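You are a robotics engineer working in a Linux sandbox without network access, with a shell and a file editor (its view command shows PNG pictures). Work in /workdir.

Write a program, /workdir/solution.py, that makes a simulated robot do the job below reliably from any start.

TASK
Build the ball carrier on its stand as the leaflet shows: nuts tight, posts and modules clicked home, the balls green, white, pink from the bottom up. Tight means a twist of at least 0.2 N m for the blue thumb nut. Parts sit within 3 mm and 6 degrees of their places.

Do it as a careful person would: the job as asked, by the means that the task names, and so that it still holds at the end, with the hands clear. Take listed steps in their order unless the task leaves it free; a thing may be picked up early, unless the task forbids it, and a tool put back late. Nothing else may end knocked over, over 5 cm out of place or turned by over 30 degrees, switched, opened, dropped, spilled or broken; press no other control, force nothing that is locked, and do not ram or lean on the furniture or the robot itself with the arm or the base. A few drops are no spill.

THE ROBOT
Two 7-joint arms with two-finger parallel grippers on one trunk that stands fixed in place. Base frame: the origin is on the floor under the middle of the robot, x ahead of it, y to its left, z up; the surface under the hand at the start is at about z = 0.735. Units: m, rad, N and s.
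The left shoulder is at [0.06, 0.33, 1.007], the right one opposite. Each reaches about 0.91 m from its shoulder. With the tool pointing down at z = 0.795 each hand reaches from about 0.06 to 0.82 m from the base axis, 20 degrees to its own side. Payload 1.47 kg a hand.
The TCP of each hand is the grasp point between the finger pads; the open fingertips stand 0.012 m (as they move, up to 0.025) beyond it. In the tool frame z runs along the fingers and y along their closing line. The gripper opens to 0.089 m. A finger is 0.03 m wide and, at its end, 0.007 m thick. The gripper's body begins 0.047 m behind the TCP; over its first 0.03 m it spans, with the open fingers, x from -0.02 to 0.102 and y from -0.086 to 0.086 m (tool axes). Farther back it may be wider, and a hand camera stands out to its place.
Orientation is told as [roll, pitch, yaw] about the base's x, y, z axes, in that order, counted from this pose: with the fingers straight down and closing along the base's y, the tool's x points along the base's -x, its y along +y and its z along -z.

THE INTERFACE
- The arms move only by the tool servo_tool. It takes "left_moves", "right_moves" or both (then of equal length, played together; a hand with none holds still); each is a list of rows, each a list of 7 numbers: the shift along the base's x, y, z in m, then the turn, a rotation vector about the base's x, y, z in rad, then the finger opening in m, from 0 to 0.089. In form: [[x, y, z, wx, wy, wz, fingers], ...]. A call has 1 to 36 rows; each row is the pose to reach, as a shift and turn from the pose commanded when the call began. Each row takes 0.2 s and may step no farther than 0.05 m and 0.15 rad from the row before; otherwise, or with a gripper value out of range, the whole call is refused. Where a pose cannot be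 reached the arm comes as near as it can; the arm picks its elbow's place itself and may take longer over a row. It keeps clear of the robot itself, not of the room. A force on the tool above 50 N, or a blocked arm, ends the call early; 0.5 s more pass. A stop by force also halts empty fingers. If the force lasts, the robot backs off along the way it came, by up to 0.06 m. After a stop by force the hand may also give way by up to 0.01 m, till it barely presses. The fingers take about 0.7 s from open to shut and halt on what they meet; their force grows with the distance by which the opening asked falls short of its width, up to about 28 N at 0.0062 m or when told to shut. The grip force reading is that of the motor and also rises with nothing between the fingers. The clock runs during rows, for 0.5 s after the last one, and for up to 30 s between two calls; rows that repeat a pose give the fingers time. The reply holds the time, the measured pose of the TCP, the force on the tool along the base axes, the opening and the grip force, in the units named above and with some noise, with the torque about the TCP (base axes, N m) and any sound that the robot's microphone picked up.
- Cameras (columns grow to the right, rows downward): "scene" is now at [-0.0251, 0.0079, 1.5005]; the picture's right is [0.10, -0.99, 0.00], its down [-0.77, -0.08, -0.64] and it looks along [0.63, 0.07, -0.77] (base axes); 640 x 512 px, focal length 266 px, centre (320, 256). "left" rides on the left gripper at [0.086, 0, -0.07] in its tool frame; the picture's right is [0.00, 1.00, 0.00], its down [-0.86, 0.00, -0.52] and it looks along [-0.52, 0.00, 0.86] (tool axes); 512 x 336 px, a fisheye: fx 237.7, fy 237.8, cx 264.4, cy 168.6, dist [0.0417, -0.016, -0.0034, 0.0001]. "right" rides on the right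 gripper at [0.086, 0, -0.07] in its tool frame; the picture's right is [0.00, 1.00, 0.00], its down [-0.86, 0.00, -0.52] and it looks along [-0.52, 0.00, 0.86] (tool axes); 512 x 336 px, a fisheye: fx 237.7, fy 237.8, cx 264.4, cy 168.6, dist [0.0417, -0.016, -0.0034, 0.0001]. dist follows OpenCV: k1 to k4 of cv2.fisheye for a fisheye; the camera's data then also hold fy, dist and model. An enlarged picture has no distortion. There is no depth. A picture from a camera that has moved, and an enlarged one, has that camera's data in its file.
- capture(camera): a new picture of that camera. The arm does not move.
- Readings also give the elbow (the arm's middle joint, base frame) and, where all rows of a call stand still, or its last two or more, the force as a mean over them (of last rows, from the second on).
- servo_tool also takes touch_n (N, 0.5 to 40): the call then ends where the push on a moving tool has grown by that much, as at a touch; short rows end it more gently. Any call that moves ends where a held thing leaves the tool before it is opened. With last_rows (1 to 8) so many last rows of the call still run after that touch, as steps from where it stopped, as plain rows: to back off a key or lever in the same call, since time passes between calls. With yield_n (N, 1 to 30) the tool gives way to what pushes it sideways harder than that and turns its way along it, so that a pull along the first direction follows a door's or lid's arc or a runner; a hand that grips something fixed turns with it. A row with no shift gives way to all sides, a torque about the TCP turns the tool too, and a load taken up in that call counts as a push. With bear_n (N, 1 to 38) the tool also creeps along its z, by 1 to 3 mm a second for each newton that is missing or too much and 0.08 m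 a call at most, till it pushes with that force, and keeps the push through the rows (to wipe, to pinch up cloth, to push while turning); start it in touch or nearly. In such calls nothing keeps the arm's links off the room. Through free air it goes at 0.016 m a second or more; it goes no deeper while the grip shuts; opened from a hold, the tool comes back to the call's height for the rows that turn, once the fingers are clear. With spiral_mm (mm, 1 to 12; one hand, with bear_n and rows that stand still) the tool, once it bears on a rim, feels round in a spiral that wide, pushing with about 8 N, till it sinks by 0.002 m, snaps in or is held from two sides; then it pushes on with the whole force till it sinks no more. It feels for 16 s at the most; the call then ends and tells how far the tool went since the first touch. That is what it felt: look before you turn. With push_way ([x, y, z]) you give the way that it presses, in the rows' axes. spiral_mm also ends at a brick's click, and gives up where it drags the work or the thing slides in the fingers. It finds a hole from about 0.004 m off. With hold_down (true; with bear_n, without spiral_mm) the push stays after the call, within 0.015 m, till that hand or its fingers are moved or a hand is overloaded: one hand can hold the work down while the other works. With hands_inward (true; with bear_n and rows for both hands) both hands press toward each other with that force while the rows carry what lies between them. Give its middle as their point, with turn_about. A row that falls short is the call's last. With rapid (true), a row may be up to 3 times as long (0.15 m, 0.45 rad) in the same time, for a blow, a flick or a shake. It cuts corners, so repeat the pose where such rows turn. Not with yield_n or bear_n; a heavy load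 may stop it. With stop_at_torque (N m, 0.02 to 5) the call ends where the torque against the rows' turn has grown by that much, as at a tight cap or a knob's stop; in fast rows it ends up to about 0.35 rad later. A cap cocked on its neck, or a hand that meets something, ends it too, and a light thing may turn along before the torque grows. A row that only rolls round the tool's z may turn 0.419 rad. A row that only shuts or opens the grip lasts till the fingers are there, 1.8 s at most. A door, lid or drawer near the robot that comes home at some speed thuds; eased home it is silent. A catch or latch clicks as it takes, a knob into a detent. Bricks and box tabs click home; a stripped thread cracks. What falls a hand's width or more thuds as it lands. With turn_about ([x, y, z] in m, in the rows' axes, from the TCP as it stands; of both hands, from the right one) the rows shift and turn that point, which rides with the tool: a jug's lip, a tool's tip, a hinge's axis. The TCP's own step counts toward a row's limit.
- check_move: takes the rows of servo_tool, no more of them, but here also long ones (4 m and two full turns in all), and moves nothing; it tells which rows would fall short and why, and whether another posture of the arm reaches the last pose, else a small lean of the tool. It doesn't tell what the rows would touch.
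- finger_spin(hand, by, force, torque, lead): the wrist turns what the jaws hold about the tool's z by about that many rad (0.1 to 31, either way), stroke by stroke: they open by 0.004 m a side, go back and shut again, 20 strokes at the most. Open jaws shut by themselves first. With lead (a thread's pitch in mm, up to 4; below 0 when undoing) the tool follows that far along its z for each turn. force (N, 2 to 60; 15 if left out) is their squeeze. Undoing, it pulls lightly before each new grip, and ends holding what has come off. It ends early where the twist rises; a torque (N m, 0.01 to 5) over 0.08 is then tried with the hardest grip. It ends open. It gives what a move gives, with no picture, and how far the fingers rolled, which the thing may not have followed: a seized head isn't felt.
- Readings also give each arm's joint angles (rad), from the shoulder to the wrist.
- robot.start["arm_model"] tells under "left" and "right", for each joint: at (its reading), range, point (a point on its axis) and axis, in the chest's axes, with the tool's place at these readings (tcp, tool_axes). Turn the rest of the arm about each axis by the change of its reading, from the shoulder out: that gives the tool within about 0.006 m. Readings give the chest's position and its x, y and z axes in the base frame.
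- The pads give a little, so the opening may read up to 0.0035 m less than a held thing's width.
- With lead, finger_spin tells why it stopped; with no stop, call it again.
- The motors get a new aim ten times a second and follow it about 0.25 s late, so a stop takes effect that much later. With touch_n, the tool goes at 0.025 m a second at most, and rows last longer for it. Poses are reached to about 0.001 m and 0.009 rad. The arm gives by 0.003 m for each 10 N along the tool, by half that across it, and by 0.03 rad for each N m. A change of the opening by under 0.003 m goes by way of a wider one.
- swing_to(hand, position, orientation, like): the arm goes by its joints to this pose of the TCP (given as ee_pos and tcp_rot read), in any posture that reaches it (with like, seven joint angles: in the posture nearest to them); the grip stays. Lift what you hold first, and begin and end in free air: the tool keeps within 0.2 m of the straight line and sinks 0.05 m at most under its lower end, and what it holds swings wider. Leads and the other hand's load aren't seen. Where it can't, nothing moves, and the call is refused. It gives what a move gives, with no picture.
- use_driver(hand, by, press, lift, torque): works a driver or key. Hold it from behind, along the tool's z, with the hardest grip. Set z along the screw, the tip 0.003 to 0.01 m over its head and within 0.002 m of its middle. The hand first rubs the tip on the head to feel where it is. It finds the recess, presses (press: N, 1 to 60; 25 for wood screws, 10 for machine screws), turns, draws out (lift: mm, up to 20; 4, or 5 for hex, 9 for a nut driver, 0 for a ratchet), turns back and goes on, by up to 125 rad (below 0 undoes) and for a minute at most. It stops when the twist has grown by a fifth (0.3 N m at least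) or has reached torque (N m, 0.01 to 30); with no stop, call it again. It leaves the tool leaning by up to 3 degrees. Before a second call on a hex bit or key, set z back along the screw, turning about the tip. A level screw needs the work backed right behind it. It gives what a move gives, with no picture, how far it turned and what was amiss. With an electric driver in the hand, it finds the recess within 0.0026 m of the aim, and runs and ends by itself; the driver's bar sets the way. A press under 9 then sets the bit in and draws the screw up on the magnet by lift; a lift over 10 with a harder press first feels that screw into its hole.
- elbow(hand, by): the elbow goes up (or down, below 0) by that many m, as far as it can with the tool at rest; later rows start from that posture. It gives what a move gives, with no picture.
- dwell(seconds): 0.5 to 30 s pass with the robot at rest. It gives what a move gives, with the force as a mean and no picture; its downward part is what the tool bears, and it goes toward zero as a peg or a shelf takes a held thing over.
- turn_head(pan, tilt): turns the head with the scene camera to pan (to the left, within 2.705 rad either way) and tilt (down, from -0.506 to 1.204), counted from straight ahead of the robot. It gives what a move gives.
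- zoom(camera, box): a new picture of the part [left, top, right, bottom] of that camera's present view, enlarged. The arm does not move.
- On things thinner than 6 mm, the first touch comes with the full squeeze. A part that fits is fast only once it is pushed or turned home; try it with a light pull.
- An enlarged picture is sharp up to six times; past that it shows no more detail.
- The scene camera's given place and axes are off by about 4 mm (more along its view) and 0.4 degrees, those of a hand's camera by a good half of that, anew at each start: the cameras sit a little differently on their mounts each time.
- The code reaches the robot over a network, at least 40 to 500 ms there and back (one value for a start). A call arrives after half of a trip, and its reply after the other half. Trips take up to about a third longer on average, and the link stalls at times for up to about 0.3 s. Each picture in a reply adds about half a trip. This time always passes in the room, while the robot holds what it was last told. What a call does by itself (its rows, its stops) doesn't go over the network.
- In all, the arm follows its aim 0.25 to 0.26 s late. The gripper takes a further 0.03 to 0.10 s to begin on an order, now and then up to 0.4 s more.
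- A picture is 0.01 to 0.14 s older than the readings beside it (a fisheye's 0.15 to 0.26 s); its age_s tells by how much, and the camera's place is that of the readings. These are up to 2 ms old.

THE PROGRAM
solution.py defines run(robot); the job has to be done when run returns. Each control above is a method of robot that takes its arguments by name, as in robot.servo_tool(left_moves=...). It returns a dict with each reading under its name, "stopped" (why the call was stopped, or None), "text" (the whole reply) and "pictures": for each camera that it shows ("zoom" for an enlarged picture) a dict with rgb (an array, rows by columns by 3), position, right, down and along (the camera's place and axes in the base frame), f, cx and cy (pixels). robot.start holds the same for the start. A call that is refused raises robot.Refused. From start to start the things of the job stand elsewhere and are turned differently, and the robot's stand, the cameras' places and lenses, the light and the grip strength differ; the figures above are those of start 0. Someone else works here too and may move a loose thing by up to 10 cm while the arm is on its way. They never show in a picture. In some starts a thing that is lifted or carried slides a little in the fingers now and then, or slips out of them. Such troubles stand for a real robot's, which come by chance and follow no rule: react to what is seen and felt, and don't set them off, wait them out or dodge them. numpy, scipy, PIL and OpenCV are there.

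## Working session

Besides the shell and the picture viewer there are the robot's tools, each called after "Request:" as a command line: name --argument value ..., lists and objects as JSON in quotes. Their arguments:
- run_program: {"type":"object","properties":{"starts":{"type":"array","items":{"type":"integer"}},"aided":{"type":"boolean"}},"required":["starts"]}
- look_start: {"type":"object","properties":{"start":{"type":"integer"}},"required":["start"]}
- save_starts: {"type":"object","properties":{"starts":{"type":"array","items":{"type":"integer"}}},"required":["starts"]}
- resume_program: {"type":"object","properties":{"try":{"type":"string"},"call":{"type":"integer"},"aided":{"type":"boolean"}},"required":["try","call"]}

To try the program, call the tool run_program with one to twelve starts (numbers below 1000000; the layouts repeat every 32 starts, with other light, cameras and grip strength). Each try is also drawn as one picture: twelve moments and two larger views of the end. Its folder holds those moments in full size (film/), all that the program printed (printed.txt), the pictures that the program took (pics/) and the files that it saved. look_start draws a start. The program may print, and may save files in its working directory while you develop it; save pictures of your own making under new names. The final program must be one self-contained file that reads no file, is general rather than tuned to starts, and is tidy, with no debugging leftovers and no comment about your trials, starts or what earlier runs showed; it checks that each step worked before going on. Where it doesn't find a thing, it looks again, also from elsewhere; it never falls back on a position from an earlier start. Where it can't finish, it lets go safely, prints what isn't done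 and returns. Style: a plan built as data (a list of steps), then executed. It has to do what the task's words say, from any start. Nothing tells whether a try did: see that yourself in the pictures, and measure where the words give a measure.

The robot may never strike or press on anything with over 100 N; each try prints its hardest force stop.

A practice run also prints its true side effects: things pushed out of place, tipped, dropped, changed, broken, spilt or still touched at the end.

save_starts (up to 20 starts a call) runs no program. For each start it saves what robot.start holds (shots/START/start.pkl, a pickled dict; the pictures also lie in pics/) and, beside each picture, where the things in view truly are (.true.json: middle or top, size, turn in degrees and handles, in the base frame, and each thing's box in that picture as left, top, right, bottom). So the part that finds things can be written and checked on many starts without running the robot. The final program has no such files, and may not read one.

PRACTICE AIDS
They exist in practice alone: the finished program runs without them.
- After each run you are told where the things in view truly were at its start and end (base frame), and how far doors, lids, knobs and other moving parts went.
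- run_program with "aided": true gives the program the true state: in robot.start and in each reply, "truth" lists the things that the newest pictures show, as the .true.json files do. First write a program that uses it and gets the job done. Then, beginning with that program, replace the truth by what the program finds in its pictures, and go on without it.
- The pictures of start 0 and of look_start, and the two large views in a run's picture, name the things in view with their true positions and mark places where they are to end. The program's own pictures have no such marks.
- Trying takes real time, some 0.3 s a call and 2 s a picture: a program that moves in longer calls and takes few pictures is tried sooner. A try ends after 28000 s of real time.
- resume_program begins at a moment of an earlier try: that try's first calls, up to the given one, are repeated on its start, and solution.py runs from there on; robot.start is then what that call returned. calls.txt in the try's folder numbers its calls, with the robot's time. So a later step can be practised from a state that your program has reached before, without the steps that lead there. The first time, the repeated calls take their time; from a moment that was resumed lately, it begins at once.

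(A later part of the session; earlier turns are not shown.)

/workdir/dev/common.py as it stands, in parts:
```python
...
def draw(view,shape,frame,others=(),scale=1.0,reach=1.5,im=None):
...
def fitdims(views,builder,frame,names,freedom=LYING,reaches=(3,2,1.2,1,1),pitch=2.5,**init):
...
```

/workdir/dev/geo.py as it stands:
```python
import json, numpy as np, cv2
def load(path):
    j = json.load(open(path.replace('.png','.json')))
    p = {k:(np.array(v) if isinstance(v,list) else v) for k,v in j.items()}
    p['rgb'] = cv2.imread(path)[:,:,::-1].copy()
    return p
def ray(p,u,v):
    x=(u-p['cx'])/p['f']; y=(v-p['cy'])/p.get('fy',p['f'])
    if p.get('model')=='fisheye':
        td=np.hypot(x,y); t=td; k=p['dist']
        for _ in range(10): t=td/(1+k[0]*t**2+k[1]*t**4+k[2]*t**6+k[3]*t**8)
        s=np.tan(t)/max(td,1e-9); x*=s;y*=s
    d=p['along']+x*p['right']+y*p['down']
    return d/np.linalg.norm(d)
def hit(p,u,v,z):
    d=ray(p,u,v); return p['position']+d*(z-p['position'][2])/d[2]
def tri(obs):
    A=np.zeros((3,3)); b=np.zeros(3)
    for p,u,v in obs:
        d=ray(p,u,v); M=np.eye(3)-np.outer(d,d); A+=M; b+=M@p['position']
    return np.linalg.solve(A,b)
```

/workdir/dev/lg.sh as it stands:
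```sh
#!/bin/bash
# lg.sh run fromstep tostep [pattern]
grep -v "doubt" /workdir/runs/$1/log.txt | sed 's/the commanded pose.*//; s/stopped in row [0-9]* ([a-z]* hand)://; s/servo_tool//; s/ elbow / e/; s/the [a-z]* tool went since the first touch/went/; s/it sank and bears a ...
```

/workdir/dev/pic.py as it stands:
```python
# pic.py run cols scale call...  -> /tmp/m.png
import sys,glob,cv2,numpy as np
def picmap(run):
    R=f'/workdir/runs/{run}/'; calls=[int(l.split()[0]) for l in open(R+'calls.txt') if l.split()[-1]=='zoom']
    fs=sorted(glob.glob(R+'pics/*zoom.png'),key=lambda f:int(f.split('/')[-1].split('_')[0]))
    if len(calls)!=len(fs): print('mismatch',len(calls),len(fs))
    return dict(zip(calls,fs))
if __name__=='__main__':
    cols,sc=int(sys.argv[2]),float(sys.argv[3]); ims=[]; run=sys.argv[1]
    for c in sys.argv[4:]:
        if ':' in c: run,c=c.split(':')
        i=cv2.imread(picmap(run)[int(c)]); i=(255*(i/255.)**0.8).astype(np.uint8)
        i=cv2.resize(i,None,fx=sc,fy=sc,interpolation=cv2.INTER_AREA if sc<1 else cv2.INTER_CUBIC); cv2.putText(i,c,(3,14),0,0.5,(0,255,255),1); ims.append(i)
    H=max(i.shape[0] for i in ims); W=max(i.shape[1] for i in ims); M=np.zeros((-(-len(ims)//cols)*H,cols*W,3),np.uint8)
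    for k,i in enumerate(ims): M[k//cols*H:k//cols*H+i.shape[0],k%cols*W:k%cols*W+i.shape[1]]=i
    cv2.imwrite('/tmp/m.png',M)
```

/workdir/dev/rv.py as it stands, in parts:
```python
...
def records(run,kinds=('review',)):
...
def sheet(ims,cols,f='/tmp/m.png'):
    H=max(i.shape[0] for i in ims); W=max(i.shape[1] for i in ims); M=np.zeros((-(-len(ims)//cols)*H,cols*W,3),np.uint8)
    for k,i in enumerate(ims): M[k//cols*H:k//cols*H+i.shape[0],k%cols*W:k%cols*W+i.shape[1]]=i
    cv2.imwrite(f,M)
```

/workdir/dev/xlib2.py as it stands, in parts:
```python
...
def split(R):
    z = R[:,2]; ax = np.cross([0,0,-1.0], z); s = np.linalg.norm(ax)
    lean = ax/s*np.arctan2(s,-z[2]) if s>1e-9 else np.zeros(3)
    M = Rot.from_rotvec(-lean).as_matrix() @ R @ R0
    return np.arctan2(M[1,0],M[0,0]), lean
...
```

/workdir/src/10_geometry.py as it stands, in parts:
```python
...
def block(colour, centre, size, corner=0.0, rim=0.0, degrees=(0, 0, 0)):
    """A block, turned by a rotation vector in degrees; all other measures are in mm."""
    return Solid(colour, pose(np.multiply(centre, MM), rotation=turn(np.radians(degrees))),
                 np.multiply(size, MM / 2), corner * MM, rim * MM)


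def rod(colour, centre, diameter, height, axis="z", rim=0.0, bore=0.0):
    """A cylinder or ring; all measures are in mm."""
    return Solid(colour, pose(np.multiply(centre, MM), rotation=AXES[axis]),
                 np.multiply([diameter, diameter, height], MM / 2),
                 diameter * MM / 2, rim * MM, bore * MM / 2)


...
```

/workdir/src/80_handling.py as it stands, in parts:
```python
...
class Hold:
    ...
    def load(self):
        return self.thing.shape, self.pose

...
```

View /tmp/m.png

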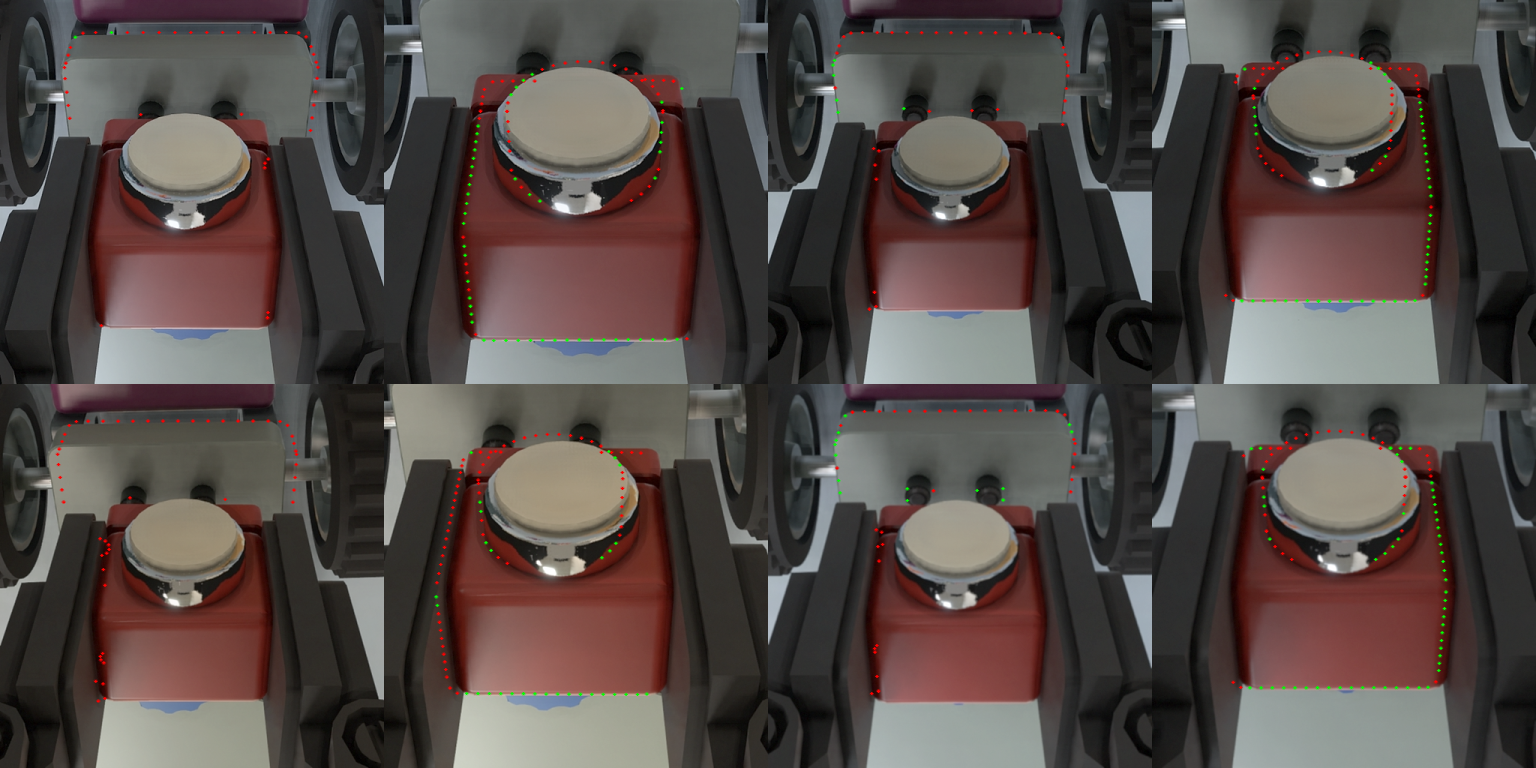

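```bash
cd /workdir && grep calibrated runs/018_start*/log.txt | cut -c1-150; cat dev/probestat.py | head -30; python dev/probestat.py 018 6,7,8,9 | cut -c1-420; python - <<'EOF'
import json
for t in json.load(open(sorted(__import__('glob').glob('/workdir/shots/5/pics/*scene.true.json'))[0])):
    print(t) if any(k in str(t) for k in ('headlamp','battery','receiver','motor','nut')) else 0
EOF
```

```text
runs/018_start0/log.txt:17 t62 calibrated right 4 0.99 (-3.04 -2.61 1.69) (-0.05 0.07 0.05) [527.5 -42.4 0.0 y-90.7]
runs/018_start0/log.txt:29 t91 calibrated left 4 0.99 (0.98 -1.44 2.84) (0.10 0.02 -0.04) [526.0 -43.5 -0.0 y-90.6]
runs/018_start11/log.txt:18 t60 calibrated right 4 0.98 (-0.56 -2.75 -2.90) (-0.01 -0.05 0.19) [512.4 -66.3 -0.0 y-89.9]
runs/018_start11/log.txt:29 t86 calibrated left 4 0.96 (-1.20 1.25 4.03) (-0.05 -0.06 -0.03) [512.5 -64.9 0.0 y-89.8]
runs/018_start15/log.txt:17 t62 calibrated right 4 0.97 (-1.49 2.04 -0.63) (0.09 -0.32 0.02) [514.6 -37.1 -0.0 y-83.0]
runs/018_start15/log.txt:29 t89 calibrated left 4 0.98 (0.58 -0.38 -0.65) (-0.11 0.06 0.07) [513.2 -37.8 -0.0 y-83.1]
runs/018_start18/log.txt:18 t66 calibrated right 4 0.70 (0.94 -2.69 -5.42) (-0.52 -0.23 -0.19) [410.5 -38.7 -0.0 y-89.6]
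runs/018_start18/log.txt:30 t94 calibrated left 4 0.99 (-0.13 0.68 -0.55) (-0.10 0.14 0.04) [411.8 -39.4 -0.0 y-89.8]
runs/018_start2/log.txt:18 t63 calibrated right 4 0.99 (-1.78 -0.38 -3.08) (-0.25 0.16 0.16) [468.0 -71.8 -0.0 y-88.4]
runs/018_start2/log.txt:30 t91 calibrated left 4 0.99 (-2.56 0.98 0.80) (0.19 0.28 0.09) [466.6 -71.3 0.0 y-88.4]
runs/018_start3/log.txt:18 t64 calibrated right 4 0.98 (0.55 0.60 -2.47) (0.03 0.03 0.07) [427.9 -100.7 -0.0 y-92.0]
runs/018_start3/log.txt:30 t92 calibrated left 4 0.98 (1.81 1.68 1.30) (-0.17 0.19 0.19) [427.0 -99.5 0.0 y-92.0]
runs/018_start33/log.txt:17 t57 calibrated right 4 0.98 (0.07 -1.76 3.57) (-0.35 0.12 0.19) [506.4 10.4 0.0 y-85.5]
runs/018_start33/log.txt:28 t84 calibrated left 4 0.98 (-0.68 -0.50 2.60) (0.27 0.02 0.01) [505.1 9.7 0.0 y-85.5]
runs/018_start4/log.txt:18 t67 calibrated right 4 0.98 (-1.29 0.37 1.34) (-0.13 0.12 -0.11) [522.9 44.8 0.0 y-89.8]
runs/018_start4/log.txt:30 t98 calibrated left 4 0.98 (2.11 0.12 -4.26) (-0.12 -0.07 -0.16) [524.4 45.1 -0.0 y-89.8]
runs/018_start41/log.txt:18 t64 calibrated right 4 0.98 (0.60 -0.83 -3.78) (-0.07 0.04 -0.22) [475.2 -71.5 -0.0 y-91.8]
runs/018_start41/log.txt:30 t92 calibrated left 4 0.98 (-3.86 -0.93 1.69) (0.07 0.04 -0.27) [474.0 -71.9 0.0 y-91.7]
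runs/018_start5/log.txt:18 t63 calibrated right 4 0.98 (-0.68 -1.38 7.56) (-0.10 0.21 -0.06) [428.9 -150.5 -0.0 y-92.1]
runs/018_start5/log.txt:29 t91 calibrated left 4 0.99 (-3.56 -1.23 0.61) (-0.22 0.07 -0.03) [427.4 -150.0 0.0 y-92.1]
runs/018_start6/log.txt:18 t58 calibrated right 4 0.99 (0.95 -1.15 0.91) (-0.15 0.21 0.06) [576.1 -98.3 0.0 y-89.9]
runs/018_start6/log.txt:29 t84 calibrated left 4 0.83 (4.12 -1.38 -1.47) (0.10 -0.41 -0.18) [576.7 -100.5 -0.0 y-89.7]
runs/018_start7/log.txt:19 t68 calibrated right 4 0.99 (-0.49 0.40 3.46) (0.05 0.03 -0.32) [395.8 -135.3 -0.0 y-89.8]
runs/018_start7/log.txt:30 t94 calibrated left 4 0.99 (1.34 -1.14 -4.49) (0.01 0.06 -0.20) [393.8 -135.3 -0.0 y-89.8]
import sys,re,glob,numpy as np,collections
exec(open('/workdir/dev/rv.py').read())
steps=list(map(int,sys.argv[2].split(','))); D=collections.defaultdict(list)
for R in sorted(glob.glob(f'/workdir/runs/{sys.argv[1]}_start*')):
    tools={}
    for l in open(R+'/arms.txt'):
        m=re.match(r'(\d+) \w+ ([lr]) (\[.*?\]) (\[.*?\]) q.* w (\S+)',l)
        if m: tools[int(m.group(1))]=pose(eval(m.group(3)),rotation=Rotation.from_euler('xyz',eval(m.group(4))).as_matrix()@POINTING_DOWN)
    step=None; out=[]; P=None
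    for l in open(R+'/log.txt'):
        w=l.split()
        if w[2]=='===': step=int(w[4]); P=None; out=[]; D[step].append((R.split('start')[1],out))
        if step not in steps: continue
        F=[fr(s) for s in re.findall(r'\[([^]]*)\]',l) if ' y' in s]
        if w[2]=='MOVE': P=None; side=re.search('(left|right) (\S+)',l); out.append(side[1][0]+side[2])
        if w[2]=='sight': P=F[0]@pose(np.array(PLAN[step].place)*MM); new=True
        if w[2] in('lowered','pressed') and P is not None:
            T=tools[max(k for k in tools if k<=int(w[0]))]; y=T[:3,1]; x=unit(np.cross(y,-UP)); d=(F[0][:3,3]-P[:3,3])/MM
            if new and len(out) and out[-1][0] in 'lr': out[-1]+='/%d'%np.degrees(yaw_and_lean(T)[0])
            out.append(('(%.1f,%.1f)'%(d@x,d@y) if new or w[2]=='pressed' else '')+'%s%.1f'%('p' if w[2]=='pressed' else 'h',d[2])); new=False
        if 'snap' in l: out.append('SNAP')
        if w[2]=='verify' and P is not None: d=(F[0][:3,3]-P[:3,3])/MM; out.append('V%s(%.1f,%.1f,%.1f)'%(w[3][1:],d@x,d@y,d[2]))
        if w[2]=='TROUBLE': out.append('!')
for s in steps:
    print('==',s,PLAN[s].part)
    for k,o in D[s]: print(' ',k,' '.join(o)[:int(sys.argv[3]) if len(sys.argv)>3 else 230])
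== 6 headlamp
  0 l0 SNAP (0.2,-0.5)h0.9 V.75(2.2,-0.2,2.6)
  11 l0/90 (0.1,-0.4)h1.4 SNAP h-0.2 V.84(1.8,0.2,2.3)
  15 l0 ! (411.9,-349.0)h-54.4 l0 SNAP (0.6,0.0)h0.2 V.85(1.9,1.5,1.9)
  18 l0/-90 (0.7,-0.0)h5.8 (0.7,0.5)h6.0 (1.5,-0.4)h6.2 (-1.1,0.1)h6.2 (0.1,0.7)h6.4 (0.4,2.1)h6.1 ! (-13.8,196.3)h-55.7 l0/89 (-0.7,-1.4)h6.1 (-0.0,-0.7)h6.1 (0.7,-0.0)h6.3 (-2.3,-1.0)h6.2 (-0.8,-0.2)h6.2 (0.1,1.4)h6.4 (-0.7,-0.5)h6.4
  2 r20 ! r0 ! r0 ! r0 l0/-91 (-0.1,-0.4)h7.5 (-0.3,-0.0)h7.6 (1.7,0.3)h5.6 (-1.0,-0.2)h6.2 (0.3,-0.8)h9.8 (-0.0,1.2)h6.2 (-0.3,-1.5)h6.5 (2.8,-0.4)h5.9 (-3.2,-0.6)h8.0 ! h-55.7 l0 ! l0/89 (0.4,-0.6)h6.1 (0.1,-0.3)h6.0 (1.3,-0.5)h6.1 
  3 l0/-90 (0.1,0.5)h1.1 SNAP h-0.2 V.75(1.7,-0.1,2.3)
  33 l-10 ! l10/179 (0.1,0.5)h3.9 h-4.7 h-5.3 ! h-55.2 r0 ! r0 l0/-87 (0.0,-0.3)h4.8 (0.4,0.9)h4.8 ! (174.0,-431.3)h-56.1 l0/89 (0.2,0.0)h1.2 SNAP h-0.4 V.86(1.8,-0.1,2.2)
  4 l0 ! l0 ! (-419.4,-42.5)h-56.2 l0 ! l0 ! l0/88 (-0.2,-0.2)h7.7 SNAP (0.7,0.4)h0.3 V.86(2.1,1.0,2.7)
  5 r0 ! (289.0,-334.5)h-56.0 r0/0 (0.6,-0.4)h5.3 (0.2,0.3)h4.9 (0.6,0.3)h1.2 SNAP h0.2 V.83(3.3,0.4,5.4)
  6 l0 ! (-140.1,-127.2)h-54.1 l0/89 (-0.3,-1.0)h6.1 (0.8,-0.1)h1.5 SNAP h0.3 V.85(2.0,0.3,2.5)
  7 r0 ! r0 ! l10/0 (0.2,-0.1)h10.0 (-1.2,-0.1)h5.1 SNAP (1.5,0.4)h-0.4 V.76(2.8,0.2,5.3)
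== 7 motor
  0 r0/178 (0.7,0.5)h5.8 (0.1,-0.0)h1.0 SNAP h-0.1 V.81(0.9,0.2,-0.4)
  11 r0/0 (-0.6,0.7)h1.4 SNAP h0.1 V.74(-2.0,0.1,-2.1)
  15 l10/-179 (-0.1,0.2)h1.1 SNAP h-0.8 V.64(0.6,0.3,-0.4)
  18 r0/178 (-0.1,0.3)h7.0 (0.6,0.6)h6.2 (1.8,-0.0)h7.3 (-1.5,0.2)h6.3 (0.1,0.8)h4.8 (0.5,1.2)h5.5 (0.3,-1.5)h5.5 (2.8,-0.2)h5.3 (-2.4,-0.0)h5.4 ! h-56.3 l-10/178 (-0.4,0.6)h1.4 SNAP h-0.6 V.85(0.1,-0.1,-0.7)
  2 r0/178 (0.1,-0.4)h5.9 (-0.4,0.1)h5.5 (1.6,0.1)h5.9 (-0.5,-0.1)h5.8 (0.6,-0.6)h5.7 (-0.1,1.1)h5.7 (0.1,-1.3)h5.8 (3.3,0.5)h5.7 (-2.5,-0.5)h5.7 ! h-56.4 r0/179 (0.3,0.4)h6.1 (0.3,0.1)h5.7 (1.4,0.1)h5.7 (-0.7,0.8)h5.7 (0.4,0.2)h5.6 (
  3 r0 SNAP (0.6,0.1)h0.5 V.64(-2.2,-3.3,-3.1)
  33 l0 SNAP (-0.2,0.2)h0.2 V.78(0.2,0.1,-0.4)
  4 r10 l0/179 (0.2,-0.2)h1.5 SNAP h-1.4 V.79(0.7,1.0,-0.3)
  5 r0/0 (-0.1,0.5)h1.4 SNAP h0.3 V.80(-0.9,0.2,-1.5)
  6 r0/179 (0.1,-0.1)h4.2 SNAP (-0.4,0.1)h0.1 V.82(-0.6,0.2,-0.7)
  7 r0/179 (0.5,-0.1)h1.1 SNAP h-0.1 V.76(0.3,0.0,-0.5)
== 8 battery
  0 l0/-89 (-0.2,0.1)h4.7 (-0.3,0.4)h5.8 (1.4,1.4)h6.3 (-1.3,-0.4)h6.1 (0.3,0.6)h1.6 SNAP h0.6 V.94(0.6,0.2,0.4)
  11 l0/-89 (0.1,0.2)h5.3 (-0.2,-0.1)h4.7 SNAP (0.0,-0.4)h0.0 V.00(-1.1,-0.3,-0.8)
  15 l0/-89 (-0.1,-0.0)h5.0 (-0.1,0.0)h6.0 (1.5,0.9)h6.2 (-1.5,-0.1)h8.3 (-0.8,0.4)h3.1 h2.8 SNAP h-2.0 V.99(-1.3,-0.6,-1.6)
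  18 l0/-90 (-0.4,-0.3)h5.0 (0.1,-0.2)h5.3 (1.7,0.5)h6.4 (-0.9,0.1)h6.1 (-0.3,-0.0)h5.7 (-0.5,0.9)h6.3 (0.2,-0.3)h5.2 (2.2,0.4)h6.5 (-3.6,0.7)h15.7 ! h-55.7 l0/90 (0.2,-0.3)h1.3 SNAP h0.1 V.00(0.0,-0.2,-0.5)
  2 l0 ! (227.8,-35.4)h-55.6 l0/91 (0.2,-0.3)h6.1 (0.5,0.3)h6.1 (1.7,-0.8)h6.2 (-2.3,-0.1)h6.4 (-0.1,0.2)h6.4 (0.4,0.4)h6.4 (-0.1,-1.4)h6.3 (1.8,0.3)h12.0 (-2.7,-0.2)h6.3 ! h-55.3 r0 ! (-228.2,33.4)h-54.8 r0/90 (0.1,0.5)h5.9 (0.4,-0.1
  3 l0 SNAP (-0.3,-0.1)h-0.1 V.99(-0.7,-0.1,-0.8)
  33 l0/-90 (-0.4,0.2)h1.3 SNAP h0.0 V.00(-0.6,0.7,-0.3)
  4 l0/-89 (0.5,-0.2)h1.2 SNAP h0.2 V.99(-0.6,-0.6,-0.5)
  5 l0/-89 (-0.1,0.4)h1.2 SNAP h0.0 V.97(0.1,-0.7,0.0)
  6 r-10 ! l10/90 (0.6,0.4)h1.3 SNAP h0.2 V.99(0.1,-0.6,-0.5)
  7 l0 l0/-90 (-0.8,1.1)h6.1 (0.5,0.2)h1.3 SNAP h0.3 V.00(-0.7,0.6,-0.4)
== 9 receiver
  0 l0/-90 (-0.2,0.3)h4.7 (-0.2,0.4)h1.2 SNAP h0.2 V.99(-0.4,-0.2,0.3)
  11 r0 SNAP (0.1,-0.2)h0.2 V.00(-0.1,0.0,-0.0)
  15 r-10/0 (0.3,-0.1)h1.6 SNAP h0.4 V.00(0.6,-0.6,0.9)
  18 l0/-89 (-0.3,-0.5)h5.2 (-0.4,0.2)h5.0 (1.0,0.1)h6.3 (-1.4,0.1)h6.0 (0.1,0.4)h1.6 SNAP h0.4 V.98(0.1,-0.1,0.2)
  3 l0/-90 (0.1,-0.2)h1.4 SNAP h0.3 V.96(0.1,-0.3,-0.1)
  33 l0/-89 (-0.3,0.3)h1.2 SNAP h0.2 V.99(0.1,0.0,-0.1)
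  4 ! ! ! ! ! !
  5 r0 SNAP (-0.3,-0.1)h-0.0 V.00(-0.1,0.3,0.1)
  6 l0/-90 (0.2,0.4)h5.0 (-0.1,0.3)h1.2 SNAP h-0.1 V.00(-0.6,-0.3,0.5)
  7 l0/-90 (-0.2,0.6)h5.4 SNAP (-0.3,-0.1)h0.3 V.00(0.2,0.1,-0.0)/workdir/dev/probestat.py:15: SyntaxWarning: invalid escape sequence '\S'
  if w[2]=='MOVE': P=None; side=re.search('(left|right) (\S+)',l); out.append(side[1][0]+side[2])
```

```bash
cd /workdir && python -W ignore dev/probestat.py 018 10,11,12,13,14,15,19 200; bash dev/lg.sh 018_start15 10 13 'MOVE|inspect|TROUBLE|found|STEP'
```

```text
== 10 post
  0 r10 SNAP (0.8,-0.1)h6.7 V.91(-1.4,-0.2,4.8)
  11 r10/-179 (0.7,-0.3)h5.7 SNAP h4.6 V.79(-2.0,-0.1,-0.1)
  15 r20 SNAP (1.3,0.2)h7.3 V.83(0.2,0.8,7.2)
  18 r0 ! ! ! ! ! !
  3 r0 SNAP (0.3,-0.2)h4.5 V.80(1.1,-0.2,3.8)
  33 l10 SNAP (-0.1,-0.4)h4.1 V.64(-2.9,0.8,2.9)
  4 l10 SNAP (0.3,0.4)h5.3 V.60(-3.4,0.4,1.3)
  5 r0/-89 (-0.9,-0.4)h13.1 SNAP (0.3,0.0)h0.9 V.84(-0.1,0.5,4.4)
  6 r10 SNAP (0.1,-0.0)h5.1 V.82(-1.2,-0.0,3.0)
  7 r0/-89 (0.5,-0.3)h14.3 (0.5,0.5)h1.8 SNAP h0.7 V.76(1.0,-0.2,4.8)
== 11 post
  0 l20/60 (-0.3,-0.3)h14.3 SNAP (0.5,-0.1)h0.1 V.95(0.3,0.1,7.8)
  11 r10 SNAP (0.4,-0.1)h4.3 V.87(0.4,0.2,3.3)
  15 l30 ! l42 SNAP (0.3,-0.2)h6.5 V.65(-2.2,-0.6,28.6)
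  3 r0/150 (-0.2,-0.6)h13.2 SNAP (1.0,-0.2)h0.9 V.87(1.6,-0.4,5.8)
  33 l10/-59 (-1.1,1.4)h13.6 (-0.8,-0.1)h1.7 SNAP h0.8 V.85(0.7,0.3,5.4)
  4 l20 SNAP (0.8,-0.3)h4.8 V.86(-0.1,0.1,7.9)
  5 r0/-59 (-1.0,-0.6)h13.9 (0.1,-0.4)h1.9 SNAP h0.9 V.95(0.2,-0.1,5.0)
  6 r20/-149 (0.0,1.0)h14.7 SNAP (0.7,0.1)h0.1 V.86(1.0,0.5,10.2)
  7 r0/-59 (-0.4,0.6)h14.2 SNAP (0.9,0.0)h0.7 V.95(0.3,-0.2,5.9)
== 12 post
  0 r10/-149 (0.3,2.0)h13.7 (0.3,1.9)h9.3 (1.4,2.1)h9.2 (-1.5,2.2)h9.3 (-0.0,2.0)h9.5 (1.2,3.9)h9.6 SNAP (-0.0,0.4)h0.9 V.90(-1.2,0.4,4.3)
  11 r0/-59 (-0.4,0.7)h12.5 SNAP (0.5,0.1)h0.7 V.68(4.9,-0.8,-0.1)
  15 r10/-149 (-0.4,0.1)h13.5 SNAP (0.0,0.2)h0.5 V.89(-0.6,0.2,2.4)
  3 r0 SNAP (0.9,0.3)h3.8 V.64(-1.9,0.3,4.1)
  33 r20 SNAP (0.6,0.5)h4.7 V.81(-0.6,1.1,3.9)
  4 r10 SNAP (0.2,0.1)h4.0 V.72(-2.4,1.0,-2.3)
  5 r0/-59 (0.0,-0.7)h12.8 SNAP (0.4,0.1)h0.8 V.70(-0.8,0.0,4.0)
  6 r10 SNAP (1.0,-0.2)h4.2 V.88(-0.7,0.1,3.6)
  7 r0/-60 (0.3,0.2)h14.1 SNAP (0.6,-0.1)h0.6 V.69(-0.7,-0.5,6.1)
== 13 post
  0 r10/-149 (-0.9,-0.5)h13.3 SNAP (0.4,0.3)h0.4 V.74(-0.3,0.1,5.2)
  11 r10 SNAP (1.4,-0.1)h3.9 V.82(-0.6,0.3,2.6)
  15 ! ! ! ! ! !
  3 r0/-59 (-0.2,-0.1)h12.7 SNAP (0.3,0.0)h0.6 V.91(-0.5,0.0,4.8)
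  33 l20/-164 (-0.3,-1.0)h13.9 SNAP (1.0,-0.5)h0.5 V.97(1.2,-0.2,8.1)
  4 r20 SNAP (1.1,0.2)h4.3 V.83(0.6,0.7,4.9)
  5 r0/-59 (-0.5,-0.8)h12.1 (-0.1,-0.6)h1.8 SNAP h0.7 V.95(-1.2,0.2,5.7)
  6 r20 SNAP (1.4,-0.5)h5.7 V.97(1.2,0.5,9.5)
  7 r0 SNAP (0.3,0.1)h3.6 V.90(-0.8,-0.1,5.8)
== 14 teal frame
  0 l0/-89 (-0.3,0.3)h43.9 V.82(0.5,0.7,1.0)
  11 l0/-89 (-0.0,0.5)h45.0 V.79(0.1,-0.5,0.9)
  3 l0/-89 (0.2,0.3)h45.2 V.76(-0.3,-0.4,0.8)
  33 l0/-89 (-0.1,-0.7)h45.4 V.74(-0.8,-0.2,0.9)
  4 l0/-89 (-0.2,-0.4)h44.9 V.72(0.7,0.5,1.3)
  5 r0/-89 (-0.2,-0.3)h46.7 V.80(0.9,0.6,0.8)
  6 l0/-89 (-0.2,0.0)h82.0 (-0.4,-0.1)h82.2 (1.9,-0.1)h82.2 (-1.7,-0.2)h82.4 (0.1,1.2)h45.8 V.79(-0.1,0.8,1.1)
  7 r0/-90 (-0.7,0.7)h44.6 V.77(-0.6,0.7,0.8)
== 15 purple frame
  0 l0/-90 (-0.5,-0.2)h5.2 V.73(-0.0,-0.2,1.0)
  11 l0 ! l0/90 (-0.5,-0.0)h5.8 V.86(-0.1,-0.2,0.4)
  3 r0/-90 (-0.2,-0.0)h4.9 V.87(-0.3,-0.3,0.4)
  33 l0/-89 (-0.5,0.1)h22.6 (0.0,-0.3)h5.2 V.82(0.1,-0.7,0.6)
  4 l0/-89 (-0.7,0.3)h4.7 V.76(-0.3,-0.3,0.8)
  5 r0/-83 (0.2,-0.1)h6.5 V.88(-0.1,-0.8,0.5)
  6 l10 ! l10 ! l-10 ! l10 ! l10 ! l-20/-90 (0.4,-0.1)h24.5 (0.4,0.4)h23.1 (1.7,-0.0)h23.7 (-1.4,0.1)h23.5 (0.3,0.2)h23.3 (0.2,1.5)h22.3 (0.1,-0.6)h23.8 (2.6,0.9)h24.1 (-2.8,0.5)h24.2 !
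  7 l0/-90 (-0.0,-0.0)h4.1 V.89(0.3,-0.0,0.4)
== 19 cross
  0 l0/-89 (-0.3,-0.1)h4.9 V.76(0.1,-0.2,0.5)
  11 l0 ! l0/119 (0.0,-0.4)h13.0 (-0.3,-0.6)h12.5 (0.7,-0.6)h13.0 (-1.0,0.4)h3.6 V.88(-0.9,0.0,-0.4)
  3 l0/60 (0.3,0.4)h5.4 V.93(0.3,0.1,-0.0)
  4 l0/120 (0.0,0.3)h2.8 V.90(0.3,0.8,0.2)
  5 l0/60 (-0.2,-0.7)h13.0 (0.1,-0.2)h12.5 (0.8,-0.1)h13.0 (-1.4,0.3)h12.5 (0.4,-0.0)h3.8 V.93(-0.3,0.1,-0.1)
  7 l0/29 (-0.2,-0.4)h5.1 V.89(-0.3,-0.4,-0.5)
387 t1075 === STEP 10 post real 1096
391 t1080 MOVE post right 20 3.37 [734.1 -258.8 15.0 y90.0] to None
394 t1088 inspect post 0.95 [734.2 -258.8 18.6 y90.0 t-0.1,0.3] [734.1 -258.8 15.0 y90.0]
408 t1113 === STEP 11 post real 1129
412 t1118 MOVE post left 30 8.58 [734.2 -120.8 15.0 y90.0] to None
415 t1128 inspect post 0.29 [732.9 -121.8 15.5 y90.0 t-0.1,-0.0] [734.2 -120.8 15.0 y90.0]
415 t1128 TROUBLE the post is not where it was
424 t1144 found post [923.9 -134.8 -0.0 y0.0]
424 t1144 MOVE post left 42 16.01 [734.1 -166.8 15.0 y90.0] to None
429 t1158 inspect post 0.97 [732.4 -167.3 19.2 y90.0 t-0.2,-0.4] [734.1 -166.8 15.0 y90.0]
443 t1184 === STEP 12 post real 1190
447 t1189 MOVE post right 10 2.23 [734.1 -212.8 15.0 y90.0] to None
450 t1198 inspect post 0.98 [734.1 -213.2 18.4 y90.0 t0.4,0.2] [734.1 -212.8 15.0 y90.0]
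```

```bash
cd /workdir && bash dev/lg.sh 018_start6 15 16 'MOVE|inspect|TROUBLE|found|closed' | head -22; bash dev/lg.sh 018_start3 5 6 | head -30; bash dev/lg.sh 018_start3 0 1 'MOVE|inspect|TROUBLE|found|closed' | sed -n 4,14p;  bash dev/lg.sh 018_start33 17 18 | head
```

```text
515 t1237 MOVE purple frame left 10 0.78 [460.5 238.5 -0.0 y67.8] to None
518 t1245 inspect purple frame 0.82 [459.6 237.8 0.0 y67.7] [460.5 238.5 -0.0 y67.8]
521 t1250 closed 69.90 64.40 (28.20) (0.78 0.28 -0.13) e(0.97 0.85 -1.87)
521 t1250 TROUBLE the jaws did not close on the purple frame
527 t1257 MOVE purple frame left 10 0.78 [459.6 237.8 0.0 y67.7] to None
530 t1265 inspect purple frame 0.64 [461.9 237.4 0.0 y68.2] [459.6 237.8 0.0 y67.7]
533 t1270 closed 69.60 64.40 (28.00) (0.72 0.62 0.47) e(-1.00 -2.39 0.61)
533 t1270 TROUBLE the jaws did not close on the purple frame
539 t1279 MOVE purple frame left -10 1.55 [461.9 237.4 0.0 y68.2] to None
542 t1286 inspect purple frame 0.78 [462.1 236.9 0.0 y67.3] [461.9 237.4 0.0 y68.2]
545 t1290 closed 69.80 64.40 (27.90) (0.07 0.46 -0.03) e(-2.12 -2.40 2.02)
545 t1290 TROUBLE the jaws did not close on the purple frame
551 t1298 MOVE purple frame left 10 2.78 [462.1 236.9 0.0 y67.3] to None
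554 t1306 inspect purple frame 0.82 [462.3 236.6 0.0 y67.6] [462.1 236.9 0.0 y67.3]
557 t1310 closed 69.50 64.40 (27.60) (0.56 -0.43 0.67) e(0.81 5.29 -0.65)
557 t1310 TROUBLE the jaws did not close on the purple frame
563 t1318 MOVE purple frame left 10 2.78 [462.3 236.6 0.0 y67.6] to None
566 t1326 inspect purple frame 0.62 [464.4 235.9 0.0 y67.9] [462.3 236.6 0.0 y67.6]
569 t1331 closed 67.70 64.40 (27.80) (0.15 -0.51 2.47) e(0.12 -1.85 2.32)
569 t1331 TROUBLE the jaws did not close on the purple frame
575 t1341 MOVE purple frame left -20 3.12 [464.4 235.9 0.0 y67.9] to None
578 t1347 inspect purple frame 0.82 [464.1 237.4 0.0 y67.4] [464.4 235.9 0.0 y67.9]
221 t720 === STEP 5 nut real 816
225 t728 MOVE nut right 0 0.06 [339.8 67.7 -0.0 y1.4] to None
228 t736 inspect nut 0.71 [341.5 66.8 -0.0 y0.9] [339.8 67.7 -0.0 y1.4]
231 t741 closed 25.30 26.00 (20.70) (0.32 -0.26 -0.16) e(6.37 -3.08 -1.08)
234 t748 review [522.7 -10.3 81.3 y-89.7 t-0.1,0.1] kept 0.73 [522.7 -11.5 81.3 y-89.7 t-0.1,0.1] slid 0.72 [522.6 -11.7 81.1 y-89.7 t0.1,0.6] 25.30
235 t748 sight deck 0.96 [523.3 59.4 46.0 y-90.1] [522.7 59.4 46.0 y-89.7]
237 t751 above [523.3 -10.6 70.7 y-90.1 t-0.1,0.1] [523.3 -10.6 56.0 y-90.1]
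238 t753    >   TOUCH
238 t753 lowered 11.60 [523.6 -10.7 67.6 y-90.1 t-0.1,0.1] (-0.70 -0.30 0.60) (0.01 0.03 0.01)
239 t761    >  went: [-0.0009, -0.0017, -0.0039] /  SANK
239 t761 pressed 7.50 [523.1 -12.3 63.5 y-89.5 t0.2,-0.3] (1.00 0.30 1.00)
241 t763    >   TOUCH
241 t763 lowered 7.30 [523.7 -12.7 63.3 y-89.6 t0.2,-0.3] (0.10 0.40 0.50) (0.02 0.00 -0.03)
242 t763 review [523.7 -12.7 63.3 y-89.6 t0.2,-0.3] kept 0.77 [524.1 -12.7 63.3 y-89.6 t0.3,-0.2] slid 0.78 [524.0 -12.6 63.3 y-89.6 t0.4,0.2] 25.30
243 t804    > finger_spin fingers rolled: 13.003 / strokes: 5
243 t804 spun 5.10 [524.5 -9.8 61.1 y65.1 t-0.0,-0.5] (-0.60 -0.20 -0.10) 38.50
245 t852    > finger_spin fingers rolled: 13.003 / strokes: 5
245 t852 spun 4.20 [523.6 -9.3 60.2 y40.0 t-0.3,-0.6] (-0.40 -0.10 -0.30) 38.50
247 t911    > finger_spin fingers rolled: 13.003 / strokes: 6
247 t911 spun 1.71 [522.5 -10.1 57.7 y-164.9 t0.3,0.6] (0.30 0.00 0.00) 37.80
249 t939    > finger_spin fingers rolled: 4.102 / strokes: 4 / stopped: it turns too hard, or the strokes slip, at about 0.30 N m
249 t939 spun 3.00 [520.8 -9.7 59.0 y125.4] (0.60 0.60 -1.00) 39.60
251 t998    > finger_spin fingers rolled: 13.003 / strokes: 6
251 t998 spun 2.71 [521.3 -10.1 58.7 y101.8 t0.6,0.5] (-0.60 0.70 0.40) 38.20
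253 t1056    > finger_spin fingers rolled: 13.003 / strokes: 5
253 t1056 spun 3.21 [521.6 -8.6 59.2 y78.1 t0.6,-0.2] (-0.30 0.40 0.20) 39.50
255 t1124    > finger_spin fingers rolled: 10.542 / strokes: 7 / stopped: it turns too hard, or the strokes slip, at about 0.29 N m
255 t1124 spun 3.29 [521.7 -10.6 59.3 y160.9 t0.4,-0.7] (0.90 0.60 0.10) 39.20
257 t1152    > finger_spin fingers rolled: 2.775 / strokes: 4 / stopped: it turns too hard, or the strokes slip, at about 0.33 N m
257 t1152 spun 3.31 [520.1 -10.3 59.3 y156.4 t0.2,0.3] (1.50 0.70 0.40) 40.00
61 t157 MOVE battery left 0 0.00 [581.3 -77.4 -0.0 y31.8] to [341.7 -49.3 0.0 y90.0]
64 t172 inspect battery 0.90 [582.0 -77.9 -0.0 y32.0] [581.3 -77.4 -0.0 y31.8]
67 t178 closed 31.70 52.00 (0.10) (0.07 -0.02 -0.35) e(2.74 3.96 -1.23)
67 t178 TROUBLE the jaws did not close on the battery
73 t186 MOVE battery left 0 0.00 [512.8 -87.2 -0.0 y56.9] to [341.7 -49.3 0.0 y90.0]
76 t199 inspect battery 0.90 [513.5 -87.3 0.0 y55.9] [512.8 -87.2 -0.0 y56.9]
79 t204 closed 51.90 52.00 (21.20) (0.37 0.08 -0.15) e(2.95 2.82 -1.61)
92 t226 MOVE teal frame left 0 0.17 [596.7 93.7 -0.0 y-2.1] to [441.7 410.7 0.0 y0.0]
95 t236 inspect teal frame 0.74 [596.4 93.7 0.0 y-2.1] [596.7 93.7 -0.0 y-2.1]
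98 t241 closed 64.70 64.40 (21.30) (-0.34 0.20 0.77) e(0.08 -1.92 1.94)
111 t263 MOVE chassis right 0 1.44 [424.8 206.3 -0.0 y-94.9] to None
575 t1564 === STEP 17 white ball real 1552
579 t1570 MOVE white ball left 10 1.47 [720.5 223.4 -0.0 y0.3] to None
580 t1576 TROUBLE no clear way for the hand
585 t1582 MOVE white ball left -10 1.47 [720.5 223.4 -0.0 y0.3] to None
586 t1587 TROUBLE no clear way for the hand
591 t1594 MOVE white ball left -10 2.45 [720.5 223.4 -0.0 y0.3] to None
592 t1599 TROUBLE no clear way for the hand
597 t1605 MOVE white ball left 10 2.54 [720.5 223.4 -0.0 y0.3] to None
598 t1613 TROUBLE no clear way for the hand
603 t1621 MOVE white ball left 10 3.47 [720.5 223.4 -0.0 y0.3] to None
```

```bash
cd /workdir && grep -h -E "(inspect headlamp)" runs/018_start{5,4,6,33,7,2}/log.txt | cut -c1-60 | head -0; python - <<'EOF'
exec(open('/workdir/dev/rv.py').read())
ims=[]
for s in (5,4,6,33,7,2,0,11):
    R=[r for r in records(f'018_start{s}',('inspect','verify','review')) if r['name']=='headlamp']
    pick=[r for r in R if r['kind']=='inspect'][-1:]+([r for r in R if r['kind']=='verify'] if s in(5,7) else [])+([r for r in R if r['kind']=='review'][-1:] if s in (7,33) else [])
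    for r in pick:
        im=(255*(r['view'].picture['rgb'][:,:,::-1]/255.)**0.75).astype(np.uint8)
        ims.append(cv2.resize(im,None,fx=380/max(im.shape),fy=380/max(im.shape),interpolation=cv2.INTER_AREA))
sheet(ims,4)
import json,glob
for f in glob.glob('/workdir/shots/5/**/*.true.json',recursive=True)[:1]:
    d=json.load(open(f)); print(str(d)[:1500])
EOF
```

```text
{'time_s': 0.0, 'things': [{'name': 'cart chassis', 'centre': [0.435, 0.171, 0.758], 'size': [0.272, 0.054, 0.046], 'yaw': -89.0, 'tilt': 0, 'foot_top_z': [0.735, 0.781], 'box': [224, 261, 303, 281]}, {'name': 'wheelset', 'centre': [0.583, 0.337, 0.765], 'size': [0.055, 0.116, 0.055], 'yaw': -90.0, 'tilt': 7, 'foot_top_z': [0.732, 0.798], 'box': [212, 221, 233, 252]}, {'name': 'wheelset', 'centre': [0.614, 0.116, 0.763], 'size': [0.055, 0.116, 0.055], 'yaw': -6.0, 'tilt': 0, 'foot_top_z': [0.735, 0.79], 'box': [266, 221, 298, 237]}, {'name': 'cart deck', 'centre': [0.428, -0.15, 0.743], 'size': [0.26, 0.07, 0.016], 'yaw': -92.0, 'tilt': 0, 'foot_top_z': [0.735, 0.751], 'box': [319, 262, 393, 280]}, {'name': 'teal rack frame', 'centre': [0.349, 0.078, 0.74], 'size': [0.071, 0.071, 0.01], 'yaw': 93.0, 'tilt': 0, 'foot_top_z': [0.735, 0.745], 'box': [280, 283, 301, 304]}, {'name': 'purple rack frame', 'centre': [0.325, 0.189, 0.74], 'size': [0.07, 0.07, 0.01], 'yaw': 58.0, 'tilt': 0, 'foot_top_z': [0.735, 0.745], 'box': [242, 288, 271, 314]}, {'name': 'green cargo ball', 'centre': [0.547, -0.452, 0.761], 'size': [0.052, 0.052, 0.052], 'yaw': -167.0, 'tilt': 0, 'foot_top_z': [0.735, 0.787], 'box': [424, 232, 439, 245]}, {'name': 'white cargo ball', 'centre': [0.315, -0.344, 0.761], 'size': [0.052, 0.052, 0.052], 'yaw': -27.0, 'tilt': 0, 'foot_top_z': [0.735, 0.787], 'box': [411, 287, 428, 303]}, {'name':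 'pink cargo ball', 'centre': [0.557, -0.088, 0.761], 'size': [0.052, 0.052, 
```

View /tmp/m.png

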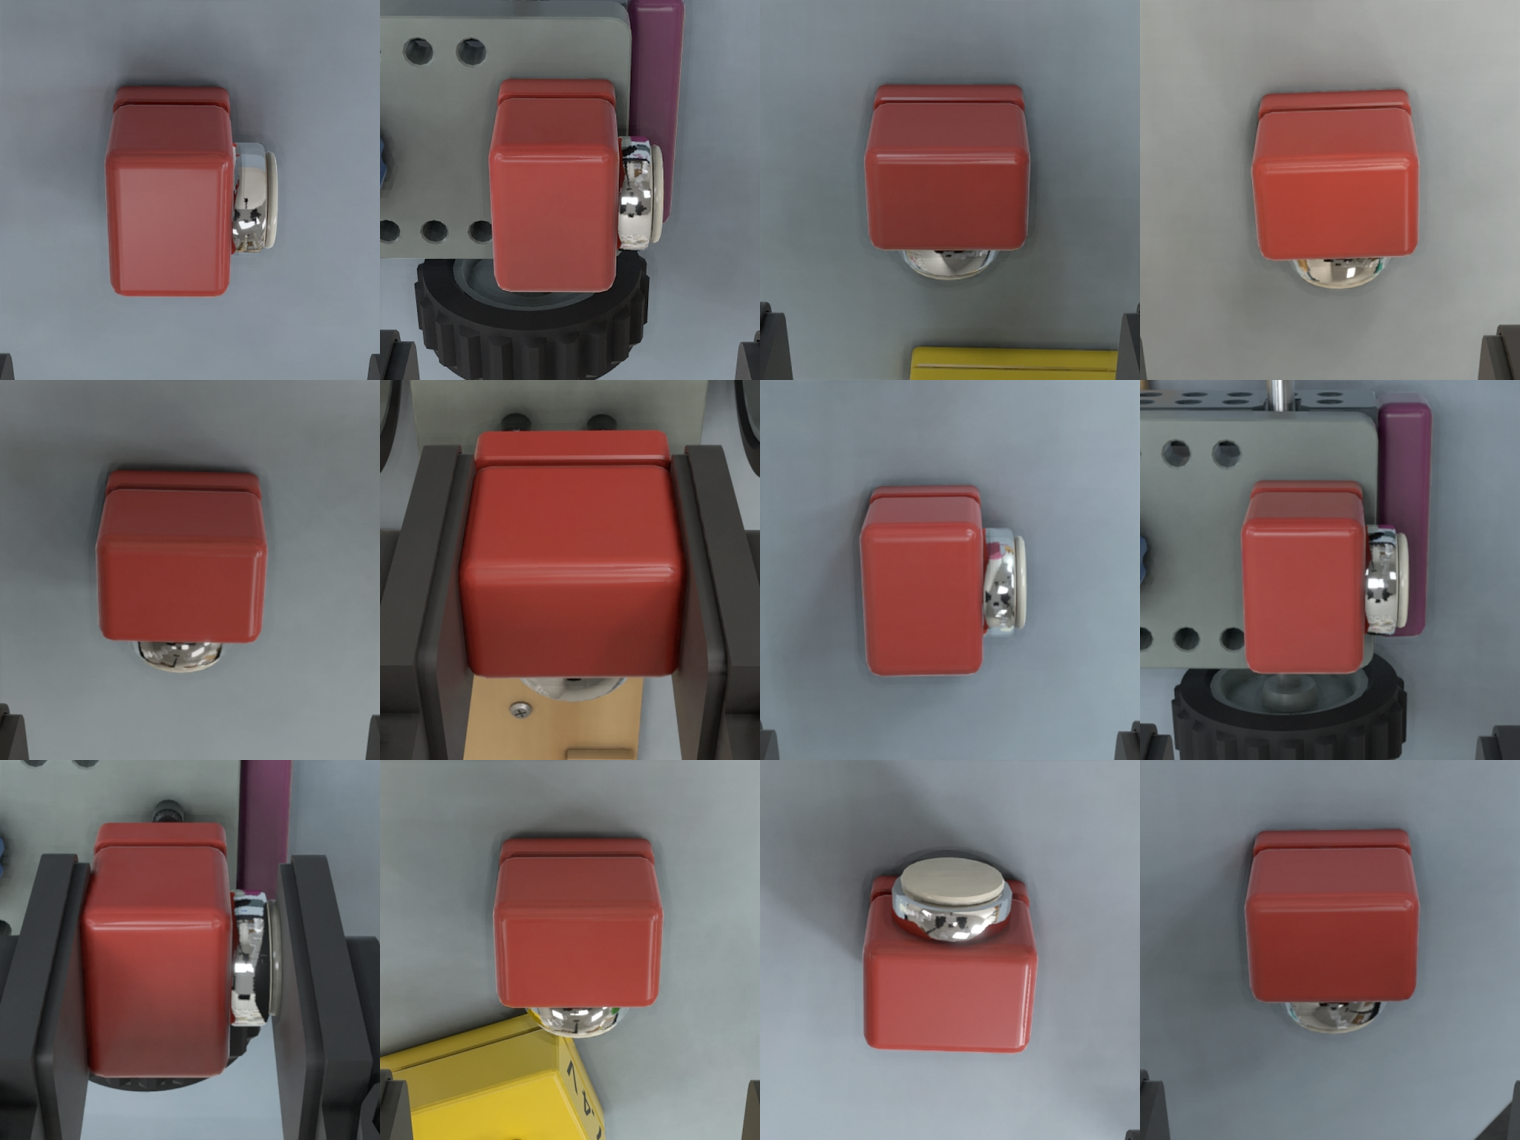

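```bash
cd /workdir && python - <<'EOF'
exec(open('/workdir/dev/rv.py').read())
import json,glob
for f in glob.glob('/workdir/shots/5/**/*scene.true.json',recursive=True)[:1]:
    for t in json.load(open(f))['things']: print(t['name'],t['size'],end='; ')
print()
G=[];F=[];GN=[];FN=[]
for s in (5,4,6,33,7,2,0,11,3,15,18):
    R=records(f'018_start{s}',('inspect',))
    for r in [r for r in R if r['name']=='headlamp'][-2:]:
        G.append([r['view']]); F.append(r['frames'][0])
    for r in [r for r in R if r['name']=='nut'][:1]:
        GN.append([r['view']]); FN.append(r['frames'][0])
def lamp(a=20.5,b=30,top=30,pa=20.5,pb=30,ph=7.6,r=2,pr=1,lx=-13.5,ld=20,lz=19,ll=6,cx=-17.5,cd=17):
    return [block("red",(0,0,(top+7.6)/2),(a,b,top-7.6),r,r),block("red",(0,0,ph/2),(pa,pb,ph),pr,pr),rod("not red",(lx,0,lz),ld,ll,"x"),rod("cream",(cx,0,lz),cd,2,"x")]
import io,contextlib
b=io.StringIO()
with contextlib.redirect_stdout(b): sh,fr_=fitdims(G,lamp,F,['a','b','pa','pb','r','lz','ld','cx','cd'],pitch=1.6)
print(b.getvalue().split('[(')[0])
def nut(d=26.2,z=8.8,h=10,bd=12.2,bz=14):
    return [rod("blue",(0,0,z),d,h,rim=0.3),rod("",(0,0,2),15,4),rod("brass",(0,0,bz),bd,0)]
b=io.StringIO()
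with contextlib.redirect_stdout(b): fitdims(GN,nut,FN,['d','h','bd'],pitch=1.2)
print(b.getvalue().split('[(')[0])
sheet([draw(g[0],sh,f,scale=0.7,reach=1.2) for g,f in list(zip(G,fr_))[::2][:8]],4)
EOF
```

```text
cart chassis [0.272, 0.054, 0.046]; wheelset [0.055, 0.116, 0.055]; wheelset [0.055, 0.116, 0.055]; cart deck [0.26, 0.07, 0.016]; teal rack frame [0.071, 0.071, 0.01]; purple rack frame [0.07, 0.07, 0.01]; green cargo ball [0.052, 0.052, 0.052]; white cargo ball [0.052, 0.052, 0.052]; pink cargo ball [0.052, 0.052, 0.052]; rack cross [0.07, 0.07, 0.024]; blue thumb nut [0.026, 0.026, 0.015]; blue thumb nut [0.026, 0.026, 0.015]; drive motor [0.025, 0.083, 0.035]; battery block [0.034, 0.052, 0.03]; receiver block [0.034, 0.048, 0.022]; headlamp [0.03, 0.03, 0.03]; 
lamp {'a': 21.62, 'b': 29.41, 'pa': 21.32, 'pb': 29.68, 'r': 2.0, 'lz': 18.86, 'ld': 20.7, 'cx': -17.72, 'cd': 17.39} inl 0.81 rms 0.134 
nut {'d': 26.21, 'h': 9.19, 'bd': 12.15} inl 0.85 rms 0.213 
```

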